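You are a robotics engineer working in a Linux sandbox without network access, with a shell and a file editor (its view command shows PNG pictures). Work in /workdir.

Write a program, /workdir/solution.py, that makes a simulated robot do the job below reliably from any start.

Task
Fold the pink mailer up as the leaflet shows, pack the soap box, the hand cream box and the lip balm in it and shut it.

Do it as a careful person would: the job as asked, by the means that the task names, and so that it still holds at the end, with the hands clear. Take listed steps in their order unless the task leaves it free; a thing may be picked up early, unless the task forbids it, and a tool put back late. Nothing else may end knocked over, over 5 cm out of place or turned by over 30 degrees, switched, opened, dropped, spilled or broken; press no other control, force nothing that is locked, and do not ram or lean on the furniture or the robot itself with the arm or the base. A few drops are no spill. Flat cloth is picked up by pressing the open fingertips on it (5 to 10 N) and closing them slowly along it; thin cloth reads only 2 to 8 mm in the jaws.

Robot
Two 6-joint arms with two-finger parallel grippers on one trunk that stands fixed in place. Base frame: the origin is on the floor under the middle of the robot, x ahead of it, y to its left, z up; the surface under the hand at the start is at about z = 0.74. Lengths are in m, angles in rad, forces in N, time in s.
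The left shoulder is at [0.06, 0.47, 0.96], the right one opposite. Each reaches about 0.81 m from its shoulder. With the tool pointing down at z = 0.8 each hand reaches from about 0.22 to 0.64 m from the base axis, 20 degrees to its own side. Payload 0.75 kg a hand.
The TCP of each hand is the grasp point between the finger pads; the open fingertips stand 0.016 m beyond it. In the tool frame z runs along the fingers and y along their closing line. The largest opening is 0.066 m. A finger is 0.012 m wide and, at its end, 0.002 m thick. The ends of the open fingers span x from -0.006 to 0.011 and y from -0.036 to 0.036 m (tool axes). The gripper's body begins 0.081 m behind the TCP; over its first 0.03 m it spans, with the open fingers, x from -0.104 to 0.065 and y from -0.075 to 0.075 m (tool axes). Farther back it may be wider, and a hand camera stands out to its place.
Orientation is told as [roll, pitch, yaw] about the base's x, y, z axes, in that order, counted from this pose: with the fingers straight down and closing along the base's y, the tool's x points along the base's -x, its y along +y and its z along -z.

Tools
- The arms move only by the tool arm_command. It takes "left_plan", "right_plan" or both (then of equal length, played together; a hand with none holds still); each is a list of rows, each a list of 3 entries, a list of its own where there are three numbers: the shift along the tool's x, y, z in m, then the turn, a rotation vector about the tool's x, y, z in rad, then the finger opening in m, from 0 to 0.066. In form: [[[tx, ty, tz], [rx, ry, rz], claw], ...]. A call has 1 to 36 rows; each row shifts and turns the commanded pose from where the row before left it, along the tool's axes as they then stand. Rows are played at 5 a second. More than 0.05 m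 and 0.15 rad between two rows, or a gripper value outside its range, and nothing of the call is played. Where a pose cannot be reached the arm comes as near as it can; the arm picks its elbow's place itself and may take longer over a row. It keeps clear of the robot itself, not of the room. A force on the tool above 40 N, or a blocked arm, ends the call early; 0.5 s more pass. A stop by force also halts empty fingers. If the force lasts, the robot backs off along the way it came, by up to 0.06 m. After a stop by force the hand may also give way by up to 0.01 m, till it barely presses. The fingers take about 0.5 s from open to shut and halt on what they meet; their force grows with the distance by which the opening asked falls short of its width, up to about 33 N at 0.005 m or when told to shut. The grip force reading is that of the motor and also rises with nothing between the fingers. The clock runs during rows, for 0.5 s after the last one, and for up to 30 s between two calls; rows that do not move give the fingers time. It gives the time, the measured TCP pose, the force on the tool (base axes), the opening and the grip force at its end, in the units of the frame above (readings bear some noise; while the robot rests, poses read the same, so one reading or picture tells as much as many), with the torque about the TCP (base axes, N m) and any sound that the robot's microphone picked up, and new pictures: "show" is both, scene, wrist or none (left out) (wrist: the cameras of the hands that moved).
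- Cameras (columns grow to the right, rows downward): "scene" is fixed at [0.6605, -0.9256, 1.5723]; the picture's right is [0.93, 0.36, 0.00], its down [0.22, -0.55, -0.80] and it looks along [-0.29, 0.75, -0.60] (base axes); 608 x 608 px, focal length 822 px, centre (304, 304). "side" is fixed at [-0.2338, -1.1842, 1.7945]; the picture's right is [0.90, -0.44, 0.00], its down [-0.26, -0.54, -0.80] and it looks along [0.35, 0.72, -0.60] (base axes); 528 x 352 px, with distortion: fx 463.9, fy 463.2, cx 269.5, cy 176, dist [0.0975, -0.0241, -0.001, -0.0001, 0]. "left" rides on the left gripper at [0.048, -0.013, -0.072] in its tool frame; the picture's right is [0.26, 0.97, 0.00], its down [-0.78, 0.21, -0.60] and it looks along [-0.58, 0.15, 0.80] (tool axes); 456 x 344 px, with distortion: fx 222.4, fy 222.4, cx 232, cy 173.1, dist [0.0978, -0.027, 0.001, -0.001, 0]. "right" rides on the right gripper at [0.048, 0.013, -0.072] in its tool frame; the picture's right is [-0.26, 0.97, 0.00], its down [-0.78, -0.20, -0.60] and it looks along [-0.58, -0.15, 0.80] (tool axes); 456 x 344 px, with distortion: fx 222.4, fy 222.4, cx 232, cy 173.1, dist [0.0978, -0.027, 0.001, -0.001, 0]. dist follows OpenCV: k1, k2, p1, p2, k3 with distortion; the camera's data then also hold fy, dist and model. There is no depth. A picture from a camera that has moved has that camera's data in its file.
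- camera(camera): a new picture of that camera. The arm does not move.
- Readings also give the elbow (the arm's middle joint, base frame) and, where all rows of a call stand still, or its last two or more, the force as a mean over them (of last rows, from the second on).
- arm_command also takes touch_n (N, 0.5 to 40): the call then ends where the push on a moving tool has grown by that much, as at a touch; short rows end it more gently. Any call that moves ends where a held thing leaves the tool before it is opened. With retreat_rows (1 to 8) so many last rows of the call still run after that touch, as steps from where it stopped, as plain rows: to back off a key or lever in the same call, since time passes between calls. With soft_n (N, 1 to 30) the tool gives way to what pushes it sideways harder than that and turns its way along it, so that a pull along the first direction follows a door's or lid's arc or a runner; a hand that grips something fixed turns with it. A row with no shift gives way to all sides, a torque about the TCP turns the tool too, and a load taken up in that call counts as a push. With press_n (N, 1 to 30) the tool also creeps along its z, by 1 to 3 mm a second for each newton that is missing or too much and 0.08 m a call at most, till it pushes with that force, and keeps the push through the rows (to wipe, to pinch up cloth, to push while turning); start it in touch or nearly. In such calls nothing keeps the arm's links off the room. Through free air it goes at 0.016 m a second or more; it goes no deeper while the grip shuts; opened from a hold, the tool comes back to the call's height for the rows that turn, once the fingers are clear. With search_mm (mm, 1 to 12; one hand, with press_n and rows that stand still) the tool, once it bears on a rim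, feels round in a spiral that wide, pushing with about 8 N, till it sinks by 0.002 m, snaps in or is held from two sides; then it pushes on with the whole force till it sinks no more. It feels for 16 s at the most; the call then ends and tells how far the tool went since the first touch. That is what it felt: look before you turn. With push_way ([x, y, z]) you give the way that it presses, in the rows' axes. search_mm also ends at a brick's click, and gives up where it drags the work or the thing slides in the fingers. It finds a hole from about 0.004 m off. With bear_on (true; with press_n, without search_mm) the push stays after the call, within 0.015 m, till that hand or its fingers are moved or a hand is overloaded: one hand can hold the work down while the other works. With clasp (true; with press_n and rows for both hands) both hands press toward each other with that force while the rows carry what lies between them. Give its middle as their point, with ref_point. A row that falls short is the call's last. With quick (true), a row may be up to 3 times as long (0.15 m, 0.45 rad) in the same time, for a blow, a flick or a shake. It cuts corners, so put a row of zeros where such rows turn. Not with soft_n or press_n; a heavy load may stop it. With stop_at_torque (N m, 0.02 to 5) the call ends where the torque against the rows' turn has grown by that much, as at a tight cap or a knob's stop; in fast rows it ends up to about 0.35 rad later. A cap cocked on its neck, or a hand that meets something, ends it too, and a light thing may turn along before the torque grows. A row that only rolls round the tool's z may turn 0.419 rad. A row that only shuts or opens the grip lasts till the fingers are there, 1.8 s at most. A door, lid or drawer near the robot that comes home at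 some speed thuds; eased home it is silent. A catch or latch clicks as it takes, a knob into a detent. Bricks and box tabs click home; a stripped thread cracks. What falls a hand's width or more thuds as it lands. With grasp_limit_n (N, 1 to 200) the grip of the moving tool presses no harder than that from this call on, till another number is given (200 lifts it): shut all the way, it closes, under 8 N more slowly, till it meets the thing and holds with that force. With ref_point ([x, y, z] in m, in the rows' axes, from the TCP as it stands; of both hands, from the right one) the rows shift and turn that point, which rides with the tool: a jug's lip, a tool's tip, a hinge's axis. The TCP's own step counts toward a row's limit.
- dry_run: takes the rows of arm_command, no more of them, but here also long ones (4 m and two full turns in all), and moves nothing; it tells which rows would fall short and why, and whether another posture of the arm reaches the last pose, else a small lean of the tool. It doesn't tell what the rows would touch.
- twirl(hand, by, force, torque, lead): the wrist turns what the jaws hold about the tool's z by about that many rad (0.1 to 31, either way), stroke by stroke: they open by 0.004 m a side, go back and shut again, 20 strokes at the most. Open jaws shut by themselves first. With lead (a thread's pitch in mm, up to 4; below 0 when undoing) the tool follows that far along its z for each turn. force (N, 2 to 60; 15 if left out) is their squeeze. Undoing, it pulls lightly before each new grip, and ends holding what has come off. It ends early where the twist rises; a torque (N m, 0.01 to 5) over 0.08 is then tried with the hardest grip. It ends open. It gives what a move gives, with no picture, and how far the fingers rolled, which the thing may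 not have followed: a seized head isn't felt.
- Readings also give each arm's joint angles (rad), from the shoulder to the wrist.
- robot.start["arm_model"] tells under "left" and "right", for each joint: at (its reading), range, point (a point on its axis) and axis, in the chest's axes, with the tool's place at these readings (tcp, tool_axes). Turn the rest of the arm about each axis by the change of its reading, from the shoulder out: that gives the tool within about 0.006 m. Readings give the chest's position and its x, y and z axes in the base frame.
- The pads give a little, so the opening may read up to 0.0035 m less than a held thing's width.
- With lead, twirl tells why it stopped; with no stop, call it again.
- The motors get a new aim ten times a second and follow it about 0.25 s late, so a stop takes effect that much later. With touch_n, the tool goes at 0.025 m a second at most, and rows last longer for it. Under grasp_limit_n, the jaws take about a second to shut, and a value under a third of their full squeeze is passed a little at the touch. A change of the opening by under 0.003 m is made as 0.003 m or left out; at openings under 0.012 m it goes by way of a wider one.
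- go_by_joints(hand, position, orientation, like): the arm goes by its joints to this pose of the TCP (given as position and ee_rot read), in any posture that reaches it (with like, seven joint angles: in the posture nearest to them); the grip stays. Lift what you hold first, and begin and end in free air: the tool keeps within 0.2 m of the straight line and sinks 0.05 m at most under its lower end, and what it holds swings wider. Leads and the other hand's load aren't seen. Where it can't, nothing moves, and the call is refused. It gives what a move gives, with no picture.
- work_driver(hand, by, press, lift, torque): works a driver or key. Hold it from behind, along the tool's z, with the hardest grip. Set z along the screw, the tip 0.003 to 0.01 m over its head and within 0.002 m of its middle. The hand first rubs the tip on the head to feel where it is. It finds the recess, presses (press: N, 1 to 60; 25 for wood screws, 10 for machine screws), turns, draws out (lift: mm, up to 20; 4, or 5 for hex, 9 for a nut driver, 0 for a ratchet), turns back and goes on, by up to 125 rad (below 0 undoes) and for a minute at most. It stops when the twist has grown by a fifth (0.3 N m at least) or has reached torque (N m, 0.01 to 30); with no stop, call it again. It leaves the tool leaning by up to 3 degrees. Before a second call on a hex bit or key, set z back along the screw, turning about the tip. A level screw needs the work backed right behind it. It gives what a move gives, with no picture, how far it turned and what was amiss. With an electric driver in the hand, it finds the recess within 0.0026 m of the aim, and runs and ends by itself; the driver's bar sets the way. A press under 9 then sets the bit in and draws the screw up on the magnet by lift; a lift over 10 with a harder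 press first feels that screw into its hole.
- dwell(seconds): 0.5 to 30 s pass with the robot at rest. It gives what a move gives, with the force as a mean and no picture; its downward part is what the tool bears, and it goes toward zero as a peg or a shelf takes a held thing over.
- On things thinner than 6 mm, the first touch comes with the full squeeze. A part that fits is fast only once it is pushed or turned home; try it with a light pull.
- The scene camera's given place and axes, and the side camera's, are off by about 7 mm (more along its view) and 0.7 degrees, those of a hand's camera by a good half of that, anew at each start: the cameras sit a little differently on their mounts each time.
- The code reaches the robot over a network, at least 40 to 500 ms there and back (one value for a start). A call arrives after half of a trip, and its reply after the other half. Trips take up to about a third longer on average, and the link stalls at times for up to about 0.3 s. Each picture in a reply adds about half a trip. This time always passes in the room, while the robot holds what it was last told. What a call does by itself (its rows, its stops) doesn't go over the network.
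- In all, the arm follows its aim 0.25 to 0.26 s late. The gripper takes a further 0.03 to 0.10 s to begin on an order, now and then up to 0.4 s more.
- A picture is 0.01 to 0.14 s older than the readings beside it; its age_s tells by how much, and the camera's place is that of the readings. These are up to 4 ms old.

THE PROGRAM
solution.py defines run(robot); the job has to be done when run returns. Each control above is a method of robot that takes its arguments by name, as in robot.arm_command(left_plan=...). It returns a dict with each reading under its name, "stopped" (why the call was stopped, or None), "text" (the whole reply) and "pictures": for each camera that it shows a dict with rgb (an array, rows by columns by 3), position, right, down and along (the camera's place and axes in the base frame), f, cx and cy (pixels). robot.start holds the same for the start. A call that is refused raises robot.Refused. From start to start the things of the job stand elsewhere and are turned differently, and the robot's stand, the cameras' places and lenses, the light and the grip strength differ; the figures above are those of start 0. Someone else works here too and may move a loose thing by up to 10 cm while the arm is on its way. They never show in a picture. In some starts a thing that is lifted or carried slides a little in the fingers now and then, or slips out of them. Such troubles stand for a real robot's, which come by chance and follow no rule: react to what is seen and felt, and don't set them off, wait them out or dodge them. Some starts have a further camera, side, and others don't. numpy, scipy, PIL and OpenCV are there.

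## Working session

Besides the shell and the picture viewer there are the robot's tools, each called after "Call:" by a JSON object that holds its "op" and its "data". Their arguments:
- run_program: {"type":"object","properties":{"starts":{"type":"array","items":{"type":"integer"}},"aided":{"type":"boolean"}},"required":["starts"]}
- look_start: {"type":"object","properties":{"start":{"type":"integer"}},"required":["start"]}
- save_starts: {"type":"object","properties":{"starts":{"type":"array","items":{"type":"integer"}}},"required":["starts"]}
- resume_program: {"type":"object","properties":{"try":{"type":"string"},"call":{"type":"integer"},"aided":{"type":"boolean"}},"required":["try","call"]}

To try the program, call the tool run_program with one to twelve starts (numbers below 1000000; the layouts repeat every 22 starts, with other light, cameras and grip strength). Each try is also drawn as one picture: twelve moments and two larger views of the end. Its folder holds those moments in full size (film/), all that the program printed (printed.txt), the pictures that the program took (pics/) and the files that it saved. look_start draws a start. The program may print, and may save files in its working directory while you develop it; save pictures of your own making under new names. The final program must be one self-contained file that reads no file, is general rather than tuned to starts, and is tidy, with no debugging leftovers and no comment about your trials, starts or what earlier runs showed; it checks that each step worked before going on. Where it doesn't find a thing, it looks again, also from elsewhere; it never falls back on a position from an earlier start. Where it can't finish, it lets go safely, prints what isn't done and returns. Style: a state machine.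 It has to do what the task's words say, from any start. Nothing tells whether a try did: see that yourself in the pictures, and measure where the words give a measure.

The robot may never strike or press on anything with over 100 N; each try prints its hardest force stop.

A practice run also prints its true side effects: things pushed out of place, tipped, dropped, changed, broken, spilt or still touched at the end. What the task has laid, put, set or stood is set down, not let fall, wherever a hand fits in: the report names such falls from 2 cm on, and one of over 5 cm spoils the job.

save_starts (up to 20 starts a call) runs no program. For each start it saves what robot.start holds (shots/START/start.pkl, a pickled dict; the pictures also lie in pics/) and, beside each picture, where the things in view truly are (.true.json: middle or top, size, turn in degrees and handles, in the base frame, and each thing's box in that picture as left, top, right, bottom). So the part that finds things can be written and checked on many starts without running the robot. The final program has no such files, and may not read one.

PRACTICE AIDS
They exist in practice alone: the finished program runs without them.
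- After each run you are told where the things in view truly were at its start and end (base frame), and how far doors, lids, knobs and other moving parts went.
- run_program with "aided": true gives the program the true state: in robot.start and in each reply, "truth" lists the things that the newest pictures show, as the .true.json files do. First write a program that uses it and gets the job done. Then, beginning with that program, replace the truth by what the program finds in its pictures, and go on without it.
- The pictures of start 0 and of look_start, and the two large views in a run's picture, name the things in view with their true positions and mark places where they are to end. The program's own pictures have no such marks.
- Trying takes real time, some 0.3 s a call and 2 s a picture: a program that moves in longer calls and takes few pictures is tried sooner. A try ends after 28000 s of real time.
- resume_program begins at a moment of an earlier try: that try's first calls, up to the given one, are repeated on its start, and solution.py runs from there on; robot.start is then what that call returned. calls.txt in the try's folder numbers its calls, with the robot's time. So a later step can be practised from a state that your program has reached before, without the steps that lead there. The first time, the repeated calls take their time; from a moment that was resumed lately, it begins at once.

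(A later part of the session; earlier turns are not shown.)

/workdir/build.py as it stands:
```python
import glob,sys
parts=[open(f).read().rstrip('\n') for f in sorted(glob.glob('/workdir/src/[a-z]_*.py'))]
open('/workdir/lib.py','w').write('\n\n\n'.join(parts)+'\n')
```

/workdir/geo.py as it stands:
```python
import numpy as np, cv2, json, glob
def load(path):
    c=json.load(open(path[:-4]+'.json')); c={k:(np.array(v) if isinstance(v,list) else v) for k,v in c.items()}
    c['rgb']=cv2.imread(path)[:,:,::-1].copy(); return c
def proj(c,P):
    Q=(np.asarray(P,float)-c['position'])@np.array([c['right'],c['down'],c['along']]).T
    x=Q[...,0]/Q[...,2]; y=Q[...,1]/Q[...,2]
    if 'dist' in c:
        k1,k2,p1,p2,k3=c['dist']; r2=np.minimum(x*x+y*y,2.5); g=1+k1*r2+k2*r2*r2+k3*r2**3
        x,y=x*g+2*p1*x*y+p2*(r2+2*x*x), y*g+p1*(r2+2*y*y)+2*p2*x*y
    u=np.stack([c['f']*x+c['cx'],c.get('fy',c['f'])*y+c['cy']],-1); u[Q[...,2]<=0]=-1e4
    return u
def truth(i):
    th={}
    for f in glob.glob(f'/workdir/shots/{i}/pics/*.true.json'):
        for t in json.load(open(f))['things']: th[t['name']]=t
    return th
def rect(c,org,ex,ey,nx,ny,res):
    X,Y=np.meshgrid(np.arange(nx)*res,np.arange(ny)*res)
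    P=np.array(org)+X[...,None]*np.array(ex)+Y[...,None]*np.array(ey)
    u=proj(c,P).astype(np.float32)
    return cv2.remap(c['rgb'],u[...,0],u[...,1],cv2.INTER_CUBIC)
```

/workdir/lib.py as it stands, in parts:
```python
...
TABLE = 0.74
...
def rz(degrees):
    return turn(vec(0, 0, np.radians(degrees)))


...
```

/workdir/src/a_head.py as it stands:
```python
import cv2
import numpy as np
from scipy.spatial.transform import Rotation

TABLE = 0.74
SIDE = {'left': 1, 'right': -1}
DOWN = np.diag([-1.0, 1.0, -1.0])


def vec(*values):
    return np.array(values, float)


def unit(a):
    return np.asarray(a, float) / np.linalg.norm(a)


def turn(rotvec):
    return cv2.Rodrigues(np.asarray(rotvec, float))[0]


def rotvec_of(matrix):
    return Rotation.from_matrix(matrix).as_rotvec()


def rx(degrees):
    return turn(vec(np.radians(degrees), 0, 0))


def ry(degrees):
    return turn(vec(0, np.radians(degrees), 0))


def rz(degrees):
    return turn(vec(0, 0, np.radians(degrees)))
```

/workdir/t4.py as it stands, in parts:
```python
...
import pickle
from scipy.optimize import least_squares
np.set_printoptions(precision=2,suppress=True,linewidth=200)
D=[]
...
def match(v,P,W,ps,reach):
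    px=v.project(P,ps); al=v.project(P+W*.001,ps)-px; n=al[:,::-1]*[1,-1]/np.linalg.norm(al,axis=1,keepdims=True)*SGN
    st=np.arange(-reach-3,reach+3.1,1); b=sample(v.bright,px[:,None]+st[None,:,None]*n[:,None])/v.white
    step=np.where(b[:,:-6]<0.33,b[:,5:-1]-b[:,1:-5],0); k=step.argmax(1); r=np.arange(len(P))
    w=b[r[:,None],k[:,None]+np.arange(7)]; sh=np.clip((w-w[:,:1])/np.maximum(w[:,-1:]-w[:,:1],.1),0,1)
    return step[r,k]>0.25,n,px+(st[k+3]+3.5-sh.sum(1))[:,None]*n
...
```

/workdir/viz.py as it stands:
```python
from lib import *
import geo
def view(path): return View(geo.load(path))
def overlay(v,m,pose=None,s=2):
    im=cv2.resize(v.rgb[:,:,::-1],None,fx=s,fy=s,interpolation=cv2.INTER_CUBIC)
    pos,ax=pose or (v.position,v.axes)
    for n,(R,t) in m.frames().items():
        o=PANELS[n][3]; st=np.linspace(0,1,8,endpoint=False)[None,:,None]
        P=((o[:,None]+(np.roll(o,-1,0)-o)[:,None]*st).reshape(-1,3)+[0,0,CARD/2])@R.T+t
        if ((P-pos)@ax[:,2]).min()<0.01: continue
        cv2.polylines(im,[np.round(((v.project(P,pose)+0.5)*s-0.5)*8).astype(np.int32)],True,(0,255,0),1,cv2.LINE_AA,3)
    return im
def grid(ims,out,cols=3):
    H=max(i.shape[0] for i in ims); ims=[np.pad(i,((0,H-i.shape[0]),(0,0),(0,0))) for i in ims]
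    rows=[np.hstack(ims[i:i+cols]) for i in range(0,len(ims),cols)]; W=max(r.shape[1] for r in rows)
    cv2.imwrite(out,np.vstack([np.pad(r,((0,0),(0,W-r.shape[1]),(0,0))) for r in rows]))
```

```bash
cd /workdir
cat > src/d_arm.py <<'EOF'
# ---------------------------------------------------------------- the arms

OPEN = 0.066
JOINTS = [0, 1, 3, 4, 5, 6]


def tool_axes(toward_wrist, closing):
    """The tool's axes, from the direction of the wrist as seen from the fingertips and the rough closing line."""
    z = -unit(toward_wrist)
    x = unit(np.cross(closing, z))
    return np.column_stack([x, np.cross(z, x), z])


class Aim(NamedTuple):
    """A true pose of a hand, told by a fingertip: that on the tool's +y or -y side, or (0) the point between them."""
    point: np.ndarray
    axes: np.ndarray
    gap: float
    finger: int = 0

    @property
    def tcp(self):
        return self.point - self.axes @ vec(0.004, self.finger * self.gap / 2, 0.016)

    def told_by(self, finger):
        return Aim(self.point + self.axes[:, 1] * (finger - self.finger) * self.gap / 2, self.axes, self.gap, finger)

    def shifted(self, shift):
        return self._replace(point=self.point + shift)

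    def toward(self, other, share):
        start = self.told_by(other.finger)
        return Aim(start.point + (other.point - start.point) * share,
                   turn(rotvec_of(other.axes @ start.axes.T) * share) @ start.axes,
                   start.gap + (other.gap - start.gap) * share, other.finger)


class Arm:
    """One arm: its kinematics, the errors of its readings, and the lead that makes up for its joints' friction."""

    def __init__(self, hand, start):
        self.hand, self.side = hand, SIDE[hand]
        model = start['arm_model'][hand]
        chest, frame = np.array(start['chest position']), np.array(start['chest axes'])
        self.rest = np.array(model['at'])[JOINTS]
        self.limits = np.array(model['range'])[JOINTS].T
        self.pivots = chest + np.array(model['point'])[JOINTS] @ frame
        self.hinges = np.array([unit(axis) for axis in np.array(model['axis'])[JOINTS] @ frame])
        self.rest_tcp = chest + np.array(model['tcp']) @ frame
        self.rest_axes = Rotation.from_matrix((np.array(model['tool_axes']) @ frame).T).as_matrix()
        self.offsets, self.mount = np.zeros(6), np.zeros(6)
        self.band, self.sag = np.radians([0.3, 0.6, 0.5, 0.35, 0.3, 0.4]), np.zeros(6)
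        self.note(start)
        self.halt(self.gap)

    def note(self, reply):
        self.joints = np.array(reply[f'{self.hand}_joint angles'])[JOINTS]
        self.gap = float(np.clip(reply[f'{self.hand}_finger_gap'], 0, OPEN))
        self.force = np.array(reply[f'{self.hand}_wrist_force'])

    def halt(self, gap):
        """Takes the pose that is read for the one that was commanded."""
        self.sent, self.wanted = self.joints.copy(), self.joints.copy()
        self.drift, self.trim = np.zeros(6), np.zeros(6)
        self.aim = self.where()._replace(gap=gap)

    def forward(self, joints):
        """The TCP's place and axes, and their Jacobian."""
        R, t, hinges, pivots = np.eye(3), np.zeros(3), [], []
        for hinge, pivot, angle in zip(self.hinges, self.pivots, joints - self.rest):
            hinges.append(R @ hinge)
            pivots.append(R @ pivot + t)
            step = turn(hinges[-1] * angle)
            R, t = step @ R, step @ (t - pivots[-1]) + pivots[-1]
        tcp = R @ self.rest_tcp + t
        return tcp, R @ self.rest_axes, np.hstack([np.cross(hinges, tcp - np.array(pivots)), hinges]).T

    def inverse(self, aim, joints):
        """The readings, near the given ones, at which the hand truly stands at the aim, or as near as it comes."""
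        low, high = self.limits + vec(0.05, -0.05)[:, None]
        low[2] = 0.3
        for _ in range(12):
            tcp, axes, jacobian = self.forward(joints + self.offsets)
            scale = vec(1, 1, 1, 0.1, 0.1, 0.1)
            miss, jacobian = np.r_[aim.tcp - tcp, rotvec_of(aim.axes @ axes.T)] * scale, jacobian * scale[:, None]
            if np.linalg.norm(miss) < 1e-4:
                break
            step = np.linalg.solve(jacobian.T @ jacobian + 2e-5 * np.eye(6), jacobian.T @ miss)
            if joints[2] + step[2] < low[2]:
                jacobian[:, 2] = 0
                step = np.linalg.solve(jacobian.T @ jacobian + 2e-4 * np.eye(6), jacobian.T @ miss)
            joints = np.clip(joints + step, low, high)
        return joints

    def where(self, finger=0):
        """Where the hand truly is."""
        tcp, axes, _ = self.forward(self.joints + self.offsets)
        return Aim(tcp + axes @ vec(0.004, finger * self.gap / 2, 0.016), axes, self.gap, finger)

    def lag(self):
        """From the hand to its aim."""
        return self.aim.tcp - self.where().tcp

    def row(self, aim):
        """The row that carries the command on to the aim."""
        joints = self.inverse(aim, self.wanted)
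        self.drift = np.clip(self.drift + (joints - self.wanted) / np.radians(0.15), -1, 1)
        self.trim *= np.exp(-np.abs(joints - self.wanted) / 0.05)
        before, axes, _ = self.forward(self.sent)
        self.aim, self.wanted, self.sent = aim, joints, joints + self.sag + self.band * self.drift + self.trim
        after, new_axes, _ = self.forward(self.sent)
        return [((after - before) @ axes).tolist(), rotvec_of(axes.T @ new_axes).tolist(),
                float(np.clip(aim.gap, 0, OPEN))]

    def learn_friction(self):
        """After a move through free air: how far the joints trail."""
        miss = np.clip(self.wanted + self.trim - self.joints, -0.01, 0.01) * (np.abs(self.drift) > 0.99)
        self.sag += 0.1 * miss
        self.band = np.clip(self.band + 0.15 * miss * self.drift, 0.002, 0.03)

    def correct(self):
        """Sets the next row to take up what is left between the hand and its aim."""
        miss = self.wanted - self.joints
        way = np.where(np.abs(miss) > np.radians(0.06), np.sign(miss), 0)
        self.trim += np.where(way * self.drift > 0.99, miss, 0)
        self.drift = np.where(way != 0, way, self.drift)


class Blocked(Exception):
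    """A hand was stopped on its way."""


class Hands:
    """Moves the two arms along straight lines between aims."""

    def __init__(self, robot):
        self.robot = robot
        self.left, self.right = Arm('left', robot.start), Arm('right', robot.start)
        self.reply = robot.start
        self.clicks = 0

    def other(self, arm):
        return self.right if arm is self.left else self.left

    def note(self, reply):
        self.reply = reply
        self.clicks += 'click' in reply['text']
        self.left.note(reply)
        self.right.note(reply)

    def play(self, paths, step=0.03, rest=0, **options):
        """Takes each arm through its aims, side by side, by at most step (m) a row; rest rows stand still."""
        stages = [dict(zip(paths, aims)) for aims in zip(*paths.values())]
        rows = {arm: [] for arm in paths}
        for stage in stages:
            starts = {arm: arm.aim.told_by(aim.finger) for arm, aim in stage.items()}
            count = int(np.ceil(max(max(np.linalg.norm(aim.point - starts[arm].point) / step,
                                        np.linalg.norm(aim.tcp - starts[arm].tcp) / 0.033,
                                        np.linalg.norm(rotvec_of(aim.axes.T @ starts[arm].axes)) / 0.1, 1)
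                                    for arm, aim in stage.items()) - 1e-6))
            for i in range(1, count + 1):
                for arm, aim in stage.items():
                    rows[arm].append(arm.row(starts[arm].toward(aim, i / count)))
        for arm, plan in rows.items():
            plan += [[[0, 0, 0], [0, 0, 0], plan[-1][2]]] * rest
        length = len(next(iter(rows.values())))
        for first in range(0, length, 36):
            plans = {f'{arm.hand}_plan': plan[first:first + 36] for arm, plan in rows.items()}
            now = {name: value for name, value in options.items() if name != 'show' or first + 36 >= length}
            self.note(self.robot.arm_command(**plans, **now))
            if self.reply['stopped']:
                for arm in paths:
                    arm.halt(plans[f'{arm.hand}_plan'][-1][2])
                raise Blocked(self.reply['stopped'])

    def go(self, arm, *aims, **options):
        self.play({arm: aims}, **options)

    def travel(self, arm, *aims, **options):
        """A move that ends in free air."""
        self.go(arm, *aims, **options)
        arm.learn_friction()

    def settle(self, arm, tolerance=0.0012):
        """Brings a hand in free air to within the tolerance of its aim."""
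        for _ in range(4):
            if np.linalg.norm(arm.lag()) < tolerance:
                break
            arm.correct()
            self.go(arm, arm.aim)

    def wait(self, seconds):
        self.note(self.robot.dwell(seconds=seconds))
EOF
python3 - <<'EOF'
s=open('/workdir/src/a_head.py').read()
s=s.replace("import cv2\n","from typing import NamedTuple\n\nimport cv2\n")
open('/workdir/src/a_head.py','w').write(s)
EOF
grep -h "sound\|click" runs/*/log.txt | head; python3 - <<'EOF'
import pickle
h=pickle.load(open('/workdir/runs/011_start9/hist.pkl','rb')); print(h[-1]['r'].keys()); print(h[-1]['r']['text'][:1500])
EOF
```

```text
dict_keys(['stopped', 'text', 'time_s', 'left_position', 'left_ee_rot', 'left_wrist_force', 'left_moment', 'left_finger_gap', 'left_grasp_force', 'left_joint angles', 'left_elbow', 'right_position', 'right_ee_rot', 'right_wrist_force', 'right_moment', 'right_finger_gap', 'right_grasp_force', 'right_joint angles', 'right_elbow', "left joints allow a turn about the tool's z of", 'chest position', 'chest axes', 'truth'])
time_s: 200.4
left_position: [0.3588, 0.1656, 0.7844]
left_ee_rot: [-0.967, -0.002, 0.007]
left_wrist_force: [1.6, -0.8, -0.8]
left_moment: [0.06, 0.06, 0.06]
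left_finger_gap: 0.0
left_grasp_force: 14.5
left_joint angles: [0.44, 0.59, 0.0, 2.166, 1.724, 0.85, -1.105]
left_elbow: [0.256, 0.378, 1.1761]
right_position: [0.3643, -0.0962, 0.7551]
right_ee_rot: [0.712, -0.012, -0.012]
right_wrist_force: [-1.7, -4.2, 11.4]
right_moment: [0.04, 0.0, -0.06]
right_finger_gap: 0.0
right_grasp_force: 14.7
right_joint angles: [0.681, 0.654, 0.0, 1.936, 1.497, 0.522, -0.66]
right_elbow: [0.2389, -0.3248, 1.1623]
left joints allow a turn about the tool's z of: [1.92, -4.014]
chest position: [-0.0001, -0.0002, 0.9598]
chest axes: [[1.0, 0.0, 0.0002], [0.0, 1.0, 0.0001], [-0.0002, -0.0001, 1.0]]
```

```bash
cd /workdir && cat > src/b_model.py <<'EOF'
# ---------------------------------------------------------------- shapes
# Mailer frame: origin on the table under the middle of the base, u toward the
# lid, v to the left, w up. Outlines and places in this frame are in mm.

CARD = 3.0
HALF_DEPTH, HALF_WIDTH, HEIGHT = 56.5, 98.3, 63.0


class Plate:
    """A prism: its outline, and points along the rims of both faces with the rims' directions (m)."""

    def __init__(self, outline, thickness):
        self.outline = np.array([(u, v, 0) for u, v in outline]) / 1000
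        self.half = vec(0, 0, thickness / 2000)
        points, ways = [], []
        for a, b in zip(self.outline, np.roll(self.outline, -1, axis=0)):
            count = max(1, round(np.linalg.norm(b - a) / 0.004))
            points += [a + (b - a) * (i + 0.5) / count for i in range(count)]
            ways += [unit(b - a)] * count
        self.rim, self.ways = np.vstack([points + self.half, points - self.half]), np.vstack([ways, ways])


def mirrored(half):
    return half + [(u, -v) for u, v in half[::-1]]


def make_panels():
    """name: (parent, point on the hinge, hinge axis, plate), all on the flat blank"""
    panels = {
        'base': (None, (0, 0), (1, 0), mirrored([(-56.5, 98.3), (56.5, 98.3)])),
        'front': ('base', (-56.5, 0), (0, 1), mirrored([(-109, 3), (-112, 8), (-119, 10), (-119, 95), (-56.5, 95)])),
        'back': ('base', (56.5, 0), (0, -1), mirrored([(56.5, 95), (119.4, 95)])),
        'lid': ('back', (119.4, 0), (0, -1), mirrored([(119.4, 87.5), (229.1, 87.5)])),
        'tuck': ('lid', (229.1, 0), (0, -1), mirrored([(229.1, 86), (266, 86), (273, 84.6), (279, 80.7),
                                                      (283, 75), (284.5, 68)])),
    }
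    ear = [(60, 95), (60, 142), (63, 145), (103, 145), (116, 122), (118, 95)]
    sides = {
        'front ear': ('front', 95, [(-u, v) for u, v in ear]),
        'back ear': ('back', 95, ear),
        'outer': ('base', 98.3, [(-56.5, 98.3), (-56.5, 161.3), (56.5, 161.3), (56.5, 98.3)]),
        'top': ('{} outer', 161.3, [(-53, 161.3), (-53, 168.3), (53, 168.3), (53, 161.3)]),
        'inner': ('{} top', 168.3, [(-53, 168.3), (-50.5, 229), (-39, 229), (-38, 232), (-22, 232), (-21, 229),
                                    (21, 229), (22, 232), (38, 232), (39, 229), (50.5, 229), (53, 168.3)]),
        'wing': ('lid', 87.5, [(121, 87.5), (123, 98), (131, 111), (145, 124), (170, 140), (199, 141), (220, 87.5)]),
    }
    for hand, s in SIDE.items():
        for name, (parent, v0, outline) in sides.items():
            panels[f'{hand} {name}'] = (parent.format(hand), (0, s * v0), (s, 0), [(u, s * v) for u, v in outline])
    return {name: (parent, vec(*point, 0) / 1000, vec(*axis, 0), Plate(outline, CARD))
            for name, (parent, point, axis, outline) in panels.items()}


PANELS = make_panels()


class Mailer:
    """Where the mailer lies (x, y in m, yaw in degrees) and how far each crease is folded (degrees)."""
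    name = 'mailer'

    def __init__(self, x, y, yaw, folds=None):
        self.x, self.y, self.yaw = x, y, yaw
        self.folds = dict.fromkeys(PANELS, 0.0) | (folds or {})
        self.origin, self.axes = vec(x, y, TABLE), rz(yaw)

    def moved(self, x, y, yaw):
        return Mailer(self.x + x, self.y + y, self.yaw + yaw, self.folds)

    def folded(self, folds):
        return Mailer(self.x, self.y, self.yaw, self.folds | folds)

    def point(self, u, v, w):
        return self.origin + self.axes @ vec(u, v, w) / 1000

    def local(self, point):
        return (point - self.origin) @ self.axes * 1000

    def frames(self):
        """For each panel (R, t), which carry its place on the flat blank into the base frame."""
        out = {'base': (self.axes, self.point(0, 0, CARD / 2))}
        for name, (parent, point, axis, _) in PANELS.items():
            if parent:
                R, t = out[parent]
                fold = turn(axis * np.radians(self.folds[name]))
                out[name] = R @ fold, t + R @ (point - fold @ point)
        return out

    def plates(self):
        return [(PANELS[name][3], R, t) for name, (R, t) in self.frames().items()]
EOF
cat > src/c_vision.py <<'EOF'
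# ---------------------------------------------------------------- pictures

class View:
    """A picture with its camera, and maps of its colours that do not depend on the light."""

    def __init__(self, picture):
        self.rgb = np.asarray(picture['rgb'])
        axes = np.array([picture['right'], picture['down'], picture['along']], float).T
        self.given = self.pose = np.array(picture['position'], float), Rotation.from_matrix(axes).as_matrix()
        self.focal = vec(picture['f'], picture.get('fy', picture['f']))
        self.centre = vec(picture['cx'], picture['cy'])
        self.dist = np.array(picture.get('dist', np.zeros(5)), float)
        smooth = cv2.GaussianBlur(self.rgb.astype(np.float32), (0, 0), 0.7)
        logs = np.log(smooth + 6)
        self.bright = smooth.max(axis=2) / np.percentile(smooth.max(axis=2), 90)
        self.dark = self.bright < 0.3
        magenta = logs[..., 0] + logs[..., 2] - 2 * logs[..., 1]
        warm = logs[..., 0] - logs[..., 2]
        grey = (self.bright > 0.55) & (np.abs(magenta) < 0.2) & (np.abs(warm) < 0.4)
        if grey.sum() > 500:
            magenta, warm = magenta - np.median(magenta[grey]), warm - np.median(warm[grey])
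        self.magenta, self.warm = magenta, warm
        self.tints = {'mailer': np.clip(magenta / 0.38, 0, 1)}

    def project(self, points, pose=None):
        position, axes = pose or self.pose
        q = (points - position) @ axes
        depth = np.maximum(q[..., 2], 1e-3)
        x, y = q[..., 0] / depth, q[..., 1] / depth
        k1, k2, p1, p2, k3 = self.dist
        r2 = np.minimum(x * x + y * y, 2.5)
        gain = 1 + r2 * (k1 + r2 * (k2 + r2 * k3))
        lens = np.stack([x * gain + (2 * p1 * x * y + p2 * (r2 + 2 * x * x)) * (r2 < 2.5),
                         y * gain + (2 * p2 * x * y + p1 * (r2 + 2 * y * y)) * (r2 < 2.5)], -1)
        return np.clip(lens * self.focal + self.centre, -2e4, 2e4)

    def inside(self, pixels, margin=0):
        rows, cols = self.dark.shape
        return ((pixels[..., 0] >= margin) & (pixels[..., 0] <= cols - 1 - margin)
                & (pixels[..., 1] >= margin) & (pixels[..., 1] <= rows - 1 - margin))

    def normals(self, points, ways, pose):
        """Pixels of points on lines, and the lines' normals in the picture."""
        pixels = self.project(points, pose)
        along = self.project(points + 0.001 * ways, pose) - pixels
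        return pixels, along[:, ::-1] * [1, -1] / (np.linalg.norm(along, axis=1, keepdims=True) + 1e-9)

    def silhouette(self, plates, pose=None, scale=1):
        position, axes = pose or self.pose
        mask = np.zeros(np.multiply(self.dark.shape, scale), np.uint8)
        for plate, R, t in plates:
            sides = np.roll(plate.outline, -1, axis=0) - plate.outline
            dense = (plate.outline[:, None] + sides[:, None] * np.linspace(0, 1, 8, endpoint=False)[:, None])
            for layer in np.linspace(-1, 1, 3 + round(plate.half[2] / 0.0006) // 4 * 4):
                points = (dense.reshape(-1, 3) + layer * plate.half) @ R.T + t
                points = points[(points - position) @ axes[:, 2] > 0.01]
                if len(points) > 2:
                    pixels = (self.project(points, pose) + 0.5) * scale - 0.5
                    cv2.fillPoly(mask, [np.round(pixels * 8).astype(np.int32)], 1, shift=3)
        return mask


def sample(image, pixels):
    grid = np.asarray(pixels, np.float32)
    flat = grid.reshape(-1, grid.shape[-2], 2)
    values = cv2.remap(np.asarray(image, np.float32), flat, None, cv2.INTER_LINEAR, borderMode=cv2.BORDER_REPLICATE)
    return values.reshape(grid.shape[:-1])


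def nudged(pose, change):
    return pose[0] + change[:3], turn(change[3:6]) @ pose[1]


def find_steps(view, tint, blind, pixels, normals, reach):
    """Along each normal, the nearest place where the tint falls away. Gives which were found, and their pixels."""
    steps = np.arange(-reach - 4, reach + 4.1)
    line = pixels[:, None] + steps[:, None] * normals[:, None]
    values, hidden = sample(tint, line), (sample(blind, line) > 0.5) | ~view.inside(line)

    def mean(profile, shifts):
        return sum(profile[:, 4 + k:len(steps) - 4 + k] for k in shifts) / len(shifts)

    drop = mean(values, (-3, -2, -1)) - mean(values, (1, 2, 3))
    usable = (mean(hidden * 1.0, (-4, -3, 3, 4)) == 0) & (drop > 0.45)
    score = np.where(usable, drop - 0.3 * np.abs(steps[4:-4]) / max(reach, 6), -1)
    best, rows = score.argmax(1), np.arange(len(pixels))
    window = values[rows[:, None], best[:, None] + np.arange(1, 8)]
    high, low = window[:, :2].mean(1), window[:, -2:].mean(1)
    share = np.clip((window - low[:, None]) / np.maximum(high - low, 0.2)[:, None], 0, 1)
    return score[rows, best] > 0, pixels + (steps[best + 4] + share.sum(1) - 3.5)[:, None] * normals


def robust_step(residuals, p, sigmas, reach):
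    """One Gauss-Newton step on residuals in pixels, with Gaussian priors about zero.

    Gives the new parameters, their covariance and the number of residuals that agree with them.
    """
    r = residuals(p)
    jacobian = np.stack([(residuals(p + step * 0.01) - r) / 0.01 for step in np.diag(sigmas)], 1)
    move = np.zeros(len(p))
    for scale in (reach / 2, reach / 3, reach / 4, reach / 5):
        weights = 0.3 / (1 + ((r + jacobian @ move) / max(scale, 0.8)) ** 2) ** 2 / max(scale, 1)
        normal = jacobian.T @ (jacobian * weights[:, None]) + np.eye(len(p))
        move = -np.linalg.solve(normal, jacobian.T @ (weights * r) + p / sigmas)
    agree = int((np.abs(r + jacobian @ move) < 1.5).sum())
    return p + move * sigmas, np.linalg.inv(normal) * np.outer(sigmas, sigmas), agree


def rim_points(thing):
    return np.vstack([plate.rim @ R.T + t for plate, R, t in thing.plates()])


def match_outline(view, thing, pose, reach):
    """Pairs the silhouette of a thing with the picture's edges.

    Gives the indices of the rim points, their outward normals, the pixels found and the number of points in sight.
    """
    plates, points = thing.plates(), rim_points(thing)
    pixels, normals = view.normals(points, np.vstack([plate.ways @ R.T for plate, R, _ in plates]), pose)
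    across = pixels[:, None] + vec(-3, -1, 1, 3)[:, None] * normals[:, None]
    cover = sample(view.silhouette(plates, pose, 2), (across + 0.5) * 2 - 0.5) > 0.5
    outward = cover[:, :2].all(1) & ~cover[:, 2:].any(1)
    inward = cover[:, 2:].all(1) & ~cover[:, :2].any(1)
    normals[inward] *= -1
    index = np.flatnonzero((outward | inward) & view.inside(pixels, 4) & ((points - pose[0]) @ pose[1][:, 2] > 0.02))
    if len(index) == 0:
        return index, normals[index], pixels[index], 0
    found, edges = find_steps(view, view.tints[thing.name], view.dark, pixels[index], normals[index], reach)
    in_sight = int((sample(view.dark, across[index]) < 0.5).all(1).sum())
    return index[found], normals[index][found], edges[found], in_sight


class Fit(NamedTuple):
    values: np.ndarray
    covariance: np.ndarray
    agree: int      # points of the silhouette that lie on an edge
    share: float    # their share of those in sight


def refine(views, state_of, sigmas, reaches=(24, 16, 10, 6, 4, 3)):
    """Fits parameters so that a thing's silhouette meets the pictures'.

    state_of(parameters) gives the thing and one camera pose for each view.
    """
    sigmas = np.asarray(sigmas, float)
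    fit = Fit(np.zeros(len(sigmas)), np.diag(sigmas ** 2), 0, 0.0)
    for reach in reaches:
        thing, poses = state_of(fit.values)
        matches = [match_outline(view, thing, pose, reach) for view, pose in zip(views, poses)]

        def residuals(p):
            model, cameras = state_of(p)
            points = rim_points(model)
            return np.concatenate([((view.project(points[index], pose) - edges) * normals).sum(1)
                                   for view, pose, (index, normals, edges, _) in zip(views, cameras, matches)])

        if sum(len(match[0]) for match in matches) >= 8:
            values, covariance, agree = robust_step(residuals, fit.values, sigmas, reach)
            fit = Fit(values, covariance, agree, agree / max(sum(match[3] for match in matches), 1))
    return fit


def fit_mount(view, pose, gap):
    """How a hand camera sits off its given pose (tool frame), from the outline of the fingertips; None if unseen."""
    lines = (((18.6, 8.8, -20), (11.5, -1.4, 11), 14), ((7, 0, 16), (1.2, 0, 16), 6), ((-1.3, 0, 13), (-6.9, 0, -20), 14))
    points = np.vstack([(np.linspace(a, b, n) + vec(0, gap * 500, 0)) * vec(1, s, 1) / 1000
                        for s in (1, -1) for a, b, n in lines])
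    ways = np.vstack([[-s * unit(np.subtract(b, a) * vec(1, s, 1))] * n for s in (1, -1) for a, b, n in lines])
    black = np.clip((0.6 - view.bright) / 0.45, 0, 1)
    sigmas, mount, agree = vec(0.003, 0.003, 0.004, 0.007, 0.007, 0.007), np.zeros(6), 0
    for reach in (24, 18, 12, 8, 5, 3):
        pixels, normals = view.normals(points, ways, nudged(pose, mount))
        found, edges = find_steps(view, black, black < 0, pixels, normals, reach)
        mount, _, agree = robust_step(lambda p: ((view.project(points, nudged(pose, p)) - edges) * normals).sum(1)[found],
                                      mount, sigmas, reach)
    return mount if agree > 0.8 * len(points) else None


def table_grid(height, cell):
    x, y = np.meshgrid(np.arange(0.0, 0.85, cell), np.arange(-0.6, 0.6, cell), indexing='ij')
    return np.stack([x, y, np.full_like(x, TABLE + height)], -1)


def search_blank(views):
    """The flat blank's rough place: where its outline best covers the pink that the views show on the table."""
    cell, reach = 0.005, 64
    grid = table_grid(CARD / 1000, cell)
    evidence = np.zeros(grid.shape[:2], np.float32)
    for view in views:
        pixels = view.project(grid)
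        evidence += (2 * sample(view.tints['mailer'], pixels) - 1) * view.inside(pixels) * (1 - sample(view.dark, pixels))
    evidence = np.pad(np.clip(evidence, -1, 1), reach)
    best, blank = 0, None
    for yaw in range(-180, 180, 3):
        shape = np.zeros((2 * reach + 1, 2 * reach + 1), np.uint8)
        for plate, R, t in Mailer(0, 0, yaw).plates():
            cv2.fillPoly(shape, [np.round((plate.outline @ R.T + t)[:, 1::-1] / cell + reach).astype(np.int32)], 1)
        template = (2.0 * shape - cv2.dilate(shape, np.ones((13, 13)))).astype(np.float32)
        score = cv2.matchTemplate(evidence, template, cv2.TM_CCORR) / shape.sum()
        if score.max() > best:
            best, blank = score.max(), Mailer(*grid[np.unravel_index(score.argmax(), score.shape)][:2], yaw)
    return blank if best > 0.6 else None
EOF
cat > viz.py <<'EOF'
from lib import *
import geo
def view(path): return View(geo.load(path))
def overlay(v,m,pose=None,s=2):
    im=cv2.resize(v.rgb[:,:,::-1],None,fx=s,fy=s,interpolation=cv2.INTER_CUBIC)
    pos,ax=pose or v.pose
    for pl,R,t in m.plates():
        o=pl.outline; st=np.linspace(0,1,8,endpoint=False)[None,:,None]
        P=((o[:,None]+(np.roll(o,-1,0)-o)[:,None]*st).reshape(-1,3)+pl.half)@R.T+t
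        if ((P-pos)@ax[:,2]).min()<0.01: continue
        cv2.polylines(im,[np.round(((v.project(P,pose)+0.5)*s-0.5)*8).astype(np.int32)],True,(0,255,0),1,cv2.LINE_AA,3)
    return im
def grid(ims,out,cols=3):
    H=max(i.shape[0] for i in ims); ims=[np.pad(i,((0,H-i.shape[0]),(0,0),(0,0))) for i in ims]
    rows=[np.hstack(ims[i:i+cols]) for i in range(0,len(ims),cols)]; W=max(r.shape[1] for r in rows)
    cv2.imwrite(out,np.vstack([np.pad(r,((0,0),(0,W-r.shape[1]),(0,0))) for r in rows]))
EOF
python3 build.py; cat > t6.py <<'EOF'
from viz import *
import pickle,time
np.set_printoptions(precision=3,suppress=True,linewidth=200)
for i in range(22):
    st=pickle.load(open(f'shots/{i}/start.pkl','rb')); T=geo.truth(i); t=time.time()
    vs={k:View(p) for k,p in st['pictures'].items()}; m=search_blank(list(vs.values())); tm=T['pink mailer']
    ms=[]
    for h in SIDE:
        a=Arm(h,st); p,R,_=a.forward(a.joints); g=vs[h].given; ms.append(fit_mount(vs[h],(R.T@(g[0]-p),R.T@g[1]),a.gap))
    f=lambda n:'%.2f %.2f %4d'%(*T[n]['centre'][:2],T[n]['yaw']) if n in T else '      -       '
    print(i,'%.3f %.3f %3d'%(*tm['centre'][:2],tm['yaw']+90),'err',None if m is None else np.round([(m.x-tm['centre'][0])*1000,(m.y-tm['centre'][1])*1000,m.yaw-tm['yaw']-90]).astype(int),[x is not None for x in ms],'|',f('soap box'),'|',f('hand cream box'),'|',f('lip balm')[:10],'|',f('caddy handle')[:10],[n for n in T if not n.startswith(('pink','soap','hand','lip','caddy h'))][:0])
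EOF
python3 t6.py
```

```text
0 0.309 0.004 -17 err [ 1  1 -1] [True, True] | 0.35 -0.30   45 | 0.53 -0.21 -170 | 0.41 0.31  |       -    []
1 0.324 0.023   4 err [-4  2 -1] [True, True] | 0.33 -0.26   -8 | 0.45 -0.36  -97 | 0.58 0.28  |       -    []
2 0.277 0.090 -29 err [ 8  0 -1] [True, True] | 0.50 -0.23  113 | 0.36 -0.23  -76 | 0.37 0.41  | 0.33 -0.35 []
3 0.351 -0.080  31 err [ 4  5 -1] [True, True] | 0.31 -0.33   51 | 0.65 -0.16   40 | 0.49 0.37  | 0.38 -0.41 []
4 0.327 0.015 -26 err [-2 -5 -1] [True, True] | 0.55 -0.25  -73 | 0.35 -0.26   92 | 0.57 0.24  | 0.38 -0.41 []
5 0.299 -0.036  13 err [1 1 2] [True, True] | 0.36 -0.34    6 | 0.60 -0.33  137 | 0.33 0.42  | 0.33 -0.46 []
6 0.313 -0.018  27 err [  2 -12   0] [True, False] | 0.57 -0.22  169 | 0.45 -0.36   71 | 0.42 0.31  | 0.38 -0.41 []
7 0.304 0.030 -12 err [-4 10 -3] [False, True] | 0.31 -0.32   43 | 0.39 -0.23   86 | 0.48 0.23  |       -    []
8 0.278 -0.046  16 err [-13   1  -1] [True, True] | 0.31 -0.39  -10 | 0.40 -0.32  -75 | 0.34 0.38  | 0.33 -0.46 []
9 0.342 0.004   0 err [3 6 0] [True, True] | 0.46 -0.20 -177 | 0.34 -0.29   63 | 0.60 0.24  | 0.38 -0.41 []
10 0.366 -0.082  22 err [-1  7 -1] [True, True] | 0.43 -0.37   -6 | 0.56 -0.22 -140 | 0.57 0.21  | 0.42 -0.46 []
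11 0.295 -0.063   4 err [ 0  8 -1] [True, True] | 0.49 -0.28  132 | 0.36 -0.38 -170 | 0.41 0.19  | 0.33 -0.46 []
12 0.341 -0.007  10 err [-11   2   2] [True, True] | 0.50 -0.21   25 | 0.28 -0.35  126 | 0.56 0.33  | 0.38 -0.41 []
13 0.379 0.022  30 err [-9 -2  0] [False, True] | 0.56 -0.22 -130 | 0.47 -0.36 -145 | 0.53 0.38  | 0.38 -0.41 []
14 0.325 -0.003  17 err [-5 -2  1] [True, True] | 0.28 -0.34 -116 | 0.45 -0.34  117 | 0.37 0.24  | 0.33 -0.46 []
15 0.332 0.022 -10 err [3 8 1] [True, True] | 0.49 -0.23  -61 | 0.32 -0.33  170 | 0.34 0.36  | 0.33 -0.41 []
16 0.362 0.064 -36 err [ 3 -4  0] [True, True] | 0.35 -0.32  -17 | 0.37 -0.20  -19 | 0.58 0.26  |       -    []
17 0.278 0.000  20 err [7 0 1] [True, True] | 0.44 -0.35 -117 | 0.29 -0.29 -147 | 0.53 0.34  | 0.33 -0.46 []
18 0.243 -0.075  -8 err [-3  5 -1] [True, True] | 0.47 -0.34  -57 | 0.36 -0.32   87 | 0.42 0.20  | 0.33 -0.46 []
19 0.346 0.015 -12 err [-11  -5   0] [True, True] | 0.34 -0.31    0 | 0.63 -0.30  140 | 0.45 0.35  |       -    []
20 0.285 -0.093 -10 err [0 3 1] [True, False] | 0.39 -0.42 -130 | 0.48 -0.28   51 | 0.27 0.37  | 0.33 -0.46 []
21 0.305 0.031 -10 err [-5  9 -2] [True, False] | 0.48 -0.41   33 | 0.42 -0.24  -13 | 0.53 0.19  | 0.33 -0.46 []
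```

```bash
cd /workdir && cat > src/e_eyes.py <<'EOF'
# ---------------------------------------------------------------- looking

PLAY = np.radians([0.15, 0.2, 0.2, 0.7, 0.5, 0.5])


class Eyes:
    """Takes pictures and keeps the cameras' true poses."""

    def __init__(self, robot, hands):
        self.robot, self.hands = robot, hands
        self.room = {name: None for name in ('scene', 'side') if name in robot.start['pictures']}

    def from_room(self):
        views = []
        for name, pose in self.room.items():
            views.append(View(self.robot.camera(camera=name)['pictures'][name]))
            views[-1].name, views[-1].arm, views[-1].pose = name, None, pose or views[-1].given
        return views

    def from_hand(self, arm):
        reply = self.robot.camera(camera=arm.hand)
        view = View(reply['pictures'][arm.hand])
        tcp, axes, _ = arm.forward(arm.joints)
        view.name, view.arm, view.joints, view.gap = arm.hand, arm, arm.joints, arm.gap
        view.in_tool = (view.given[0] - tcp) @ axes, axes.T @ view.given[1]
        view.pose = self.hand_camera(view, arm.offsets)
        return view

    @staticmethod
    def hand_camera(view, offsets):
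        tcp, axes, _ = view.arm.forward(view.joints + offsets)
        position, turned = nudged(view.in_tool, view.arm.mount)
        return tcp + axes @ position, axes @ turned

    def calibrate(self, views, blank):
        """Measures the errors of arms and cameras against the flat blank. Gives the blank's place, or None."""
        arms = self.hands.left, self.hands.right
        for arm in arms:
            mounts = [fit_mount(view, view.in_tool, view.gap) for view in views if view.arm is arm]
            mounts = [mount for mount in mounts if mount is not None]
            if not mounts:
                return None
            arm.mount = np.median(mounts, axis=0)
        measured = []
        for view in views:
            rough = self.hand_camera(view, view.arm.offsets) if view.arm else view.given
            sigmas = [0.012] * 3 + [0.05 if view.arm else 0.015] * 3
            reaches = (40, 30, 24, 16, 10, 6, 4, 3) if view.arm else (20, 14, 10, 6, 4, 3)
            fit = refine([view], lambda p: (blank, [nudged(rough, p)]), sigmas, reaches)
            if fit.share > 0.6 and fit.agree > 60:
                if view.arm:
                    tcp, _, jacobian = view.arm.forward(view.joints)
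                    jacobian[:3] += np.cross(jacobian[3:].T, rough[0] - tcp).T
                    spread = (jacobian * PLAY ** 2) @ jacobian.T + np.diag([0.0007] * 3 + [0.002] * 3) ** 2
                else:
                    spread = np.diag([0.008] * 3 + [0.012] * 3) ** 2
                whiten = np.linalg.inv(np.linalg.cholesky(fit.covariance + spread))
                measured.append((view, nudged(rough, fit.values), whiten))
        if any(sum(view.arm is arm for view, _, _ in measured) < 3 for arm in arms):
            return None

        def carried(pose, change):
            return blank.origin + vec(*change[:2], 0) + rz(change[2]) @ (pose[0] - blank.origin), rz(change[2]) @ pose[1]

        def residuals(x):
            offsets = dict(zip(arms, (x[3:9], x[9:15])))
            out = [x[3:] / np.radians(2)]
            for view, pose, whiten in measured:
                model = self.hand_camera(view, offsets[view.arm]) if view.arm else view.given
                seen = carried(pose, x)
                out.append(whiten @ np.r_[model[0] - seen[0], rotvec_of(model[1] @ seen[1].T)])
            for arm in arms:
                joints = np.mean([view.joints for view in views if view.arm is arm], axis=0)
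                out.append(arm.forward(joints)[2][:3] @ offsets[arm] / 0.006)
            return np.concatenate(out)

        x = least_squares(residuals, np.zeros(15), loss='soft_l1', f_scale=2, x_scale='jac').x
        for arm, offsets in zip(arms, (x[3:9], x[9:15])):
            arm.calibrated = offsets
            arm.set_offsets(offsets)
        self.room.update({view.name: carried(pose, x) for view, pose, _ in measured if not view.arm})
        return blank.moved(*x[:3])

    def track(self, views, mailer, slack=0.01, folds=None):
        """Fits the mailer's place (known within slack, m) and the named folds (known within so many degrees)."""
        folds = folds or {}
        first = 3 + len(folds)

        def state_of(p):
            changes = p[first:].reshape(-1, 6)
            poses = [self.hand_camera(view, view.arm.calibrated + change) if view.arm else nudged(view.pose, change)
                     for view, change in zip(views, changes)]
            return mailer.moved(*p[:3]).folded({name: mailer.folds[name] + d for name, d in zip(folds, p[3:])}), poses

        sigmas = [slack, slack, slack * 400, *folds.values()]
        for view in views:
            sigmas += list(PLAY) if view.arm else [0.001] * 6 if self.room[view.name] else [0.008] * 6
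        fit = refine(views, state_of, sigmas, (30, 22, 16, 10, 6, 4, 3))
        found, poses = state_of(fit.values)
        for view, pose, change in zip(views, poses, fit.values[first:].reshape(-1, 6)):
            view.pose = pose
            if view.arm and fit.share > 0.6:
                view.arm.set_offsets(view.arm.calibrated + change)
        return found, fit
EOF
python3 - <<'EOF'
s=open('/workdir/src/a_head.py').read()
s=s.replace("from scipy.spatial","from scipy.optimize import least_squares\nfrom scipy.spatial")
open('/workdir/src/a_head.py','w').write(s)
s=open('/workdir/src/d_arm.py').read()
s=s.replace("self.offsets, self.mount = np.zeros(6), np.zeros(6)","self.offsets, self.calibrated, self.mount = np.zeros(6), np.zeros(6), np.zeros(6)")
s=s.replace('''    def forward(self, joints):''','''    def set_offsets(self, offsets):
        """Takes new errors for the joints' readings; the hand stays where it is."""
        self.offsets = offsets
        tcp, axes, _ = self.forward(self.wanted + offsets)
        self.aim = Aim(tcp + axes @ vec(0.004, 0, 0.016), axes, self.aim.gap)

    def forward(self, joints):''')
open('/workdir/src/d_arm.py','w').write(s)
EOF
cat > harness.py <<'EOF'
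"""dev only: counts calls, logs, checkpoints, truth"""
import sys,os,pickle,copy,time,numpy as np,cv2,glob
np.set_printoptions(precision=1,suppress=True,linewidth=220)
def log(*a):
    with open('log.txt','a') as f: print(*a,file=f)
class Spy:
    def __init__(s,robot,n=0): s.r=robot; s.n=n; s.start=robot.start; s.Refused=robot.Refused; s.last=robot.start; s.truth={}
    def __getstate__(s): return {'n':s.n}
    def __getattr__(s,k):
        if k.startswith('__') or k=='r': raise AttributeError(k)
        f=getattr(s.r,k)
        def g(**kw):
            r=f(**kw); s.n+=1; s.last=r
            if r.get('stopped'): log(f'  #{s.n} STOP',r['stopped'])
            for l in r['text'].split('\n'):
                if any(w in l for w in ('short','sound','click','heard')): log(f'  #{s.n} !',l[:200])
            if r.get('pictures'): s.truth={t['name']:t for t in r.get('truth') or []}
            return r
        return g
def save(job,tag):
    pickle.dump(job,open(f'ck_{tag}.pkl','wb')); log(f'== checkpoint {tag} call {job.robot.n} t={job.robot.last["time_s"]}')
def load(robot,run,tag):
    job=pickle.load(open(glob.glob(f'/workdir/runs/{run}*/ck_{tag}.pkl')[0],'rb')); job.robot.__init__(robot,job.robot.n); return job
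def short(n): return n.replace('pink mailer ','').replace('left ','L.').replace('right ','R.').replace(' wall','').replace('wall ','')
def truth(job,cams=('scene',)):
    T={}
    for c in cams: job.robot.camera(camera=c); T.update(job.robot.truth)
    m=T.get('pink mailer')
    log(f'  #{job.robot.n} T:',m and (m['centre'],round(m['yaw']+90),m['tilt']),', '.join(f"{short(n)} {t['now']:.0f}" for n,t in T.items() if abs(t.get('now',0))>0.9))
    return T
def st(job,tag,*arms):
    for a in arms:
        w=a.where(a.aim.finger); log(f'#{job.robot.n} {tag}',a.hand[0],'tip',job.mailer.local(w.point),'lag',a.lag()@job.mailer.axes*1000,'F',a.force,'gap %.1f'%(a.gap*1000))
EOF
cat > src/f_job.py <<'EOF'
# ---------------------------------------------------------------- the job

class Job:
    def __init__(self, robot):
        self.robot = robot
        self.hands = Hands(robot)
        self.eyes = Eyes(robot, self.hands)
        self.left, self.right = self.hands.left, self.hands.right
        self.mailer = None

    def at(self, place, wrist, closing, gap=OPEN, finger=0):
        """An aim told in the mailer's frame (mm)."""
        return Aim(self.mailer.point(*place), self.mailer.axes @ tool_axes(wrist, closing), gap, finger)

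    def parked(self, arm):
        return Aim(vec(0.32, 0.3 * arm.side, 0.98), DOWN, OPEN)

    def survey(self):
        self.mailer = search_blank([View(picture) for picture in self.robot.start['pictures'].values()])
        self.hands.play({arm: [self.parked(arm)] for arm in (self.left, self.right)})
        views = self.eyes.from_room()
        x, y = self.mailer.x, self.mailer.y
        for arm in (self.left, self.right):
            s = arm.side
            for (u, v, w), wrist, closing in (((30, 150, 170), (0.4, 0.1, 1), (0, 1, 0)),
                                              ((-20, 90, 130), (0.1, 0.6, 1), (0, 1, 0)),
                                              ((0, 90, 150), (-0.3, 0.1, 1), (s, 0, 0)),
                                              ((60, 170, 170), (0.1, 0.2, 1), (s, 0, 0))):
                axes = tool_axes(vec(1, s, 1) * wrist, closing)
                self.hands.travel(arm, Aim(vec(x, y, TABLE) + vec(u, s * v, w) / 1000, axes, OPEN))
                views.append(self.eyes.from_hand(arm))
            self.hands.travel(arm, self.parked(arm))
        self.mailer = self.eyes.calibrate(views, self.mailer)
        return views
EOF
python3 build.py; python3 - <<'EOF'
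import sys; sys.path.insert(0,'/workdir')
from lib import *
print(tool_axes((0,0,1),(1,0,0)))
EOF
cat > solution.py <<'EOF'
import sys; sys.path.insert(0,'/workdir')
from lib import *
from harness import *
def run(robot):
    j=Job(Spy(robot)); t=time.time(); views=j.survey(); m=j.mailer; log('blank %.4f %.4f %.2f'%(m.x,m.y,m.yaw),time.time()-t)
    for a in (j.left,j.right): log(a.hand,np.degrees(a.offsets),a.mount*[1e3,1e3,1e3,57,57,57],np.degrees(a.band),np.degrees(a.sag))
    truth(j); save(j,'survey')
    H=j.hands; R=j.right
    up=j.at((0,-40,30),(0,-.3,1),(1,0,0)); H.travel(R,up.shifted(vec(0,0,.1)),up); st(j,'above',R); H.settle(R); st(j,'settled',R)
    for w in (8,4,2,0,-2,-5,-8):
        H.go(R,j.at((0,-40,w),(0,-.3,1),(1,0,0)),step=.01); st(j,f'w{w}',R)
    H.go(R,j.at((0,-10,-8),(0,-.3,1),(1,0,0)),step=.008); st(j,'drag v',R); truth(j)
    H.go(R,j.at((-30,-10,-8),(0,-.3,1),(1,0,0)),step=.008); st(j,'drag u',R); truth(j)
    a=R.aim; H.go(R,a._replace(axes=rz(8)@a.axes),a._replace(axes=rz(15)@a.axes)); st(j,'turn',R); truth(j)
    H.go(R,a); H.go(R,j.at((0,-40,-4),(0,-.3,1),(1,0,0)),step=.008); st(j,'light drag',R); truth(j)
    H.go(R,up)
EOF
```

```text
[[ 0.  1. -0.]
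 [ 1.  0. -0.]
 [ 0.  0. -1.]]
```

Call:
{"op": "run_program", "data": {"starts": [9], "aided": true}}

```text
start 9: the program crashed; ended at 32 s after 22 calls; force stops 0; side effects: none; picture: runs/013_start9/film.png
truly, at the start (base frame, m): pink mailer middle [0.342, 0.004, 0.741], turned -90.0 degrees; soap box middle [0.456, -0.199, 0.748], turned -177.0 degrees; pink mailer inside top [0.346, 0.005, 0.743], turned -90.0 degrees; hand cream box middle [0.344, -0.295, 0.748], turned 63.0 degrees; lip balm middle [0.6, 0.242, 0.748], turned 17.0 degrees; caddy handle middle [0.375, -0.405, 0.812], turned -180.0 degrees; pink mailer left outer wall middle [0.342, 0.134, 0.741], turned to -0.0 degrees (shut 90.0, open 0.0); pink mailer left wall top middle [0.341, 0.169, 0.741], turned to 0.0 degrees (shut 90.0, open 0.0); pink mailer left front ear middle [0.255, 0.124, 0.741], turned to -0.0 degrees (shut 90.0, open 0.0); pink mailer left inner wall middle [0.341, 0.204, 0.741], turned to 0.0 degrees (shut 90.0, open 0.0); pink mailer left back ear middle [0.428, 0.125, 0.741], turned to 0.0 degrees (shut 90.0, open 0.0); pink mailer right inner wall middle [0.344, -0.195, 0.741], turned to 0.0 degrees (shut 90.0, open 0.0); pink mailer right wall top middle [0.343, -0.16, 0.741], turned to 0.0 degrees (shut 90.0, open 0.0); pink mailer front wall middle [0.255, 0.004, 0.741], turned to 0.0 degrees (shut 90.0, open 0.0); pink mailer right back ear middle [0.43, -0.115, 0.741], turned to 0.0 degrees (shut 90.0, open 0.0); pink mailer back wall middle [0.431, 0.005, 0.741], turned to -0.0 degrees (shut 90.0, open 0.0)
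truly, at the end (base frame, m): pink mailer middle [0.342, 0.004, 0.741], turned -90.0 degrees; soap box middle [0.456, -0.199, 0.748], turned -177.0 degrees; pink mailer inside top [0.346, 0.005, 0.743], turned -90.0 degrees; hand cream box middle [0.344, -0.295, 0.748], turned 63.0 degrees; lip balm middle [0.6, 0.242, 0.748], turned 17.0 degrees; caddy handle middle [0.375, -0.405, 0.812], turned -180.0 degrees; pink mailer left inner wall middle [0.341, 0.204, 0.741], turned to 0.0 degrees (shut 90.0, open 0.0); pink mailer right inner wall middle [0.344, -0.195, 0.741], turned to 0.0 degrees (shut 90.0, open 0.0); pink mailer left wall top middle [0.341, 0.169, 0.741], turned to 0.0 degrees (shut 90.0, open 0.0); pink mailer right wall top middle [0.343, -0.16, 0.741], turned to 0.0 degrees (shut 90.0, open 0.0); purple cap middle [0.345, -0.485, 0.754], turned -180.0 degrees; orange bottle middle [0.455, -0.465, 0.782], turned -90.0 degrees; pink mailer left outer wall middle [0.342, 0.134, 0.741], turned to -0.0 degrees (shut 90.0, open 0.0); pink mailer right outer wall middle [0.343, -0.126, 0.741], turned to -0.0 degrees (shut 90.0, open 0.0); pink mailer left front ear middle [0.255, 0.124, 0.741], turned to -0.0 degrees (shut 90.0, open 0.0); pink mailer right front ear middle [0.256, -0.116, 0.741], turned to -0.0 degrees (shut 90.0, open 0.0)
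truly, parts that move: pink mailer left outer wall turns from 90 (shut) to 0 (open) degrees: -0 at the start, -0 to -0 on the way, -0 at the end; pink mailer left wall top turns from 90 (shut) to 0 (open) degrees: 0 at the start, 0 to 0 on the way, 0 at the end; pink mailer left front ear turns from 90 (shut) to 0 (open) degrees: -0 at the start, -0 to -0 on the way, -0 at the end; pink mailer left inner wall turns from 90 (shut) to 0 (open) degrees: 0 at the start, 0 to 0 on the way, 0 at the end; pink mailer left back ear turns from 90 (shut) to 0 (open) degrees: 0 at the start, 0 to 0 on the way, 0 at the end; pink mailer right inner wall turns from 90 (shut) to 0 (open) degrees: 0 at the start, 0 to 0 on the way, 0 at the end; pink mailer right wall top turns from 90 (shut) to 0 (open) degrees: 0 at the start, 0 to 0 on the way, 0 at the end; pink mailer front wall turns from 90 (shut) to 0 (open) degrees: 0 at the start, 0 to 0 on the way, 0 at the end
Traceback (most recent call last):
  File "solution.py", line 7, in run
    truth(j); save(j,'survey')
              ~~~~^^^^^^^^^^^^
  File "/workdir/harness.py", line 21, in save
    pickle.dump(job,open(f'ck_{tag}.pkl','wb')); log(f'== checkpoint {tag} call {job.robot.n} t={job.robot.last["time_s"]}')
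                                                                                                 ~~~~~~~~~~~~~~^^^^^^^^^^
KeyError: 'time_s'
```

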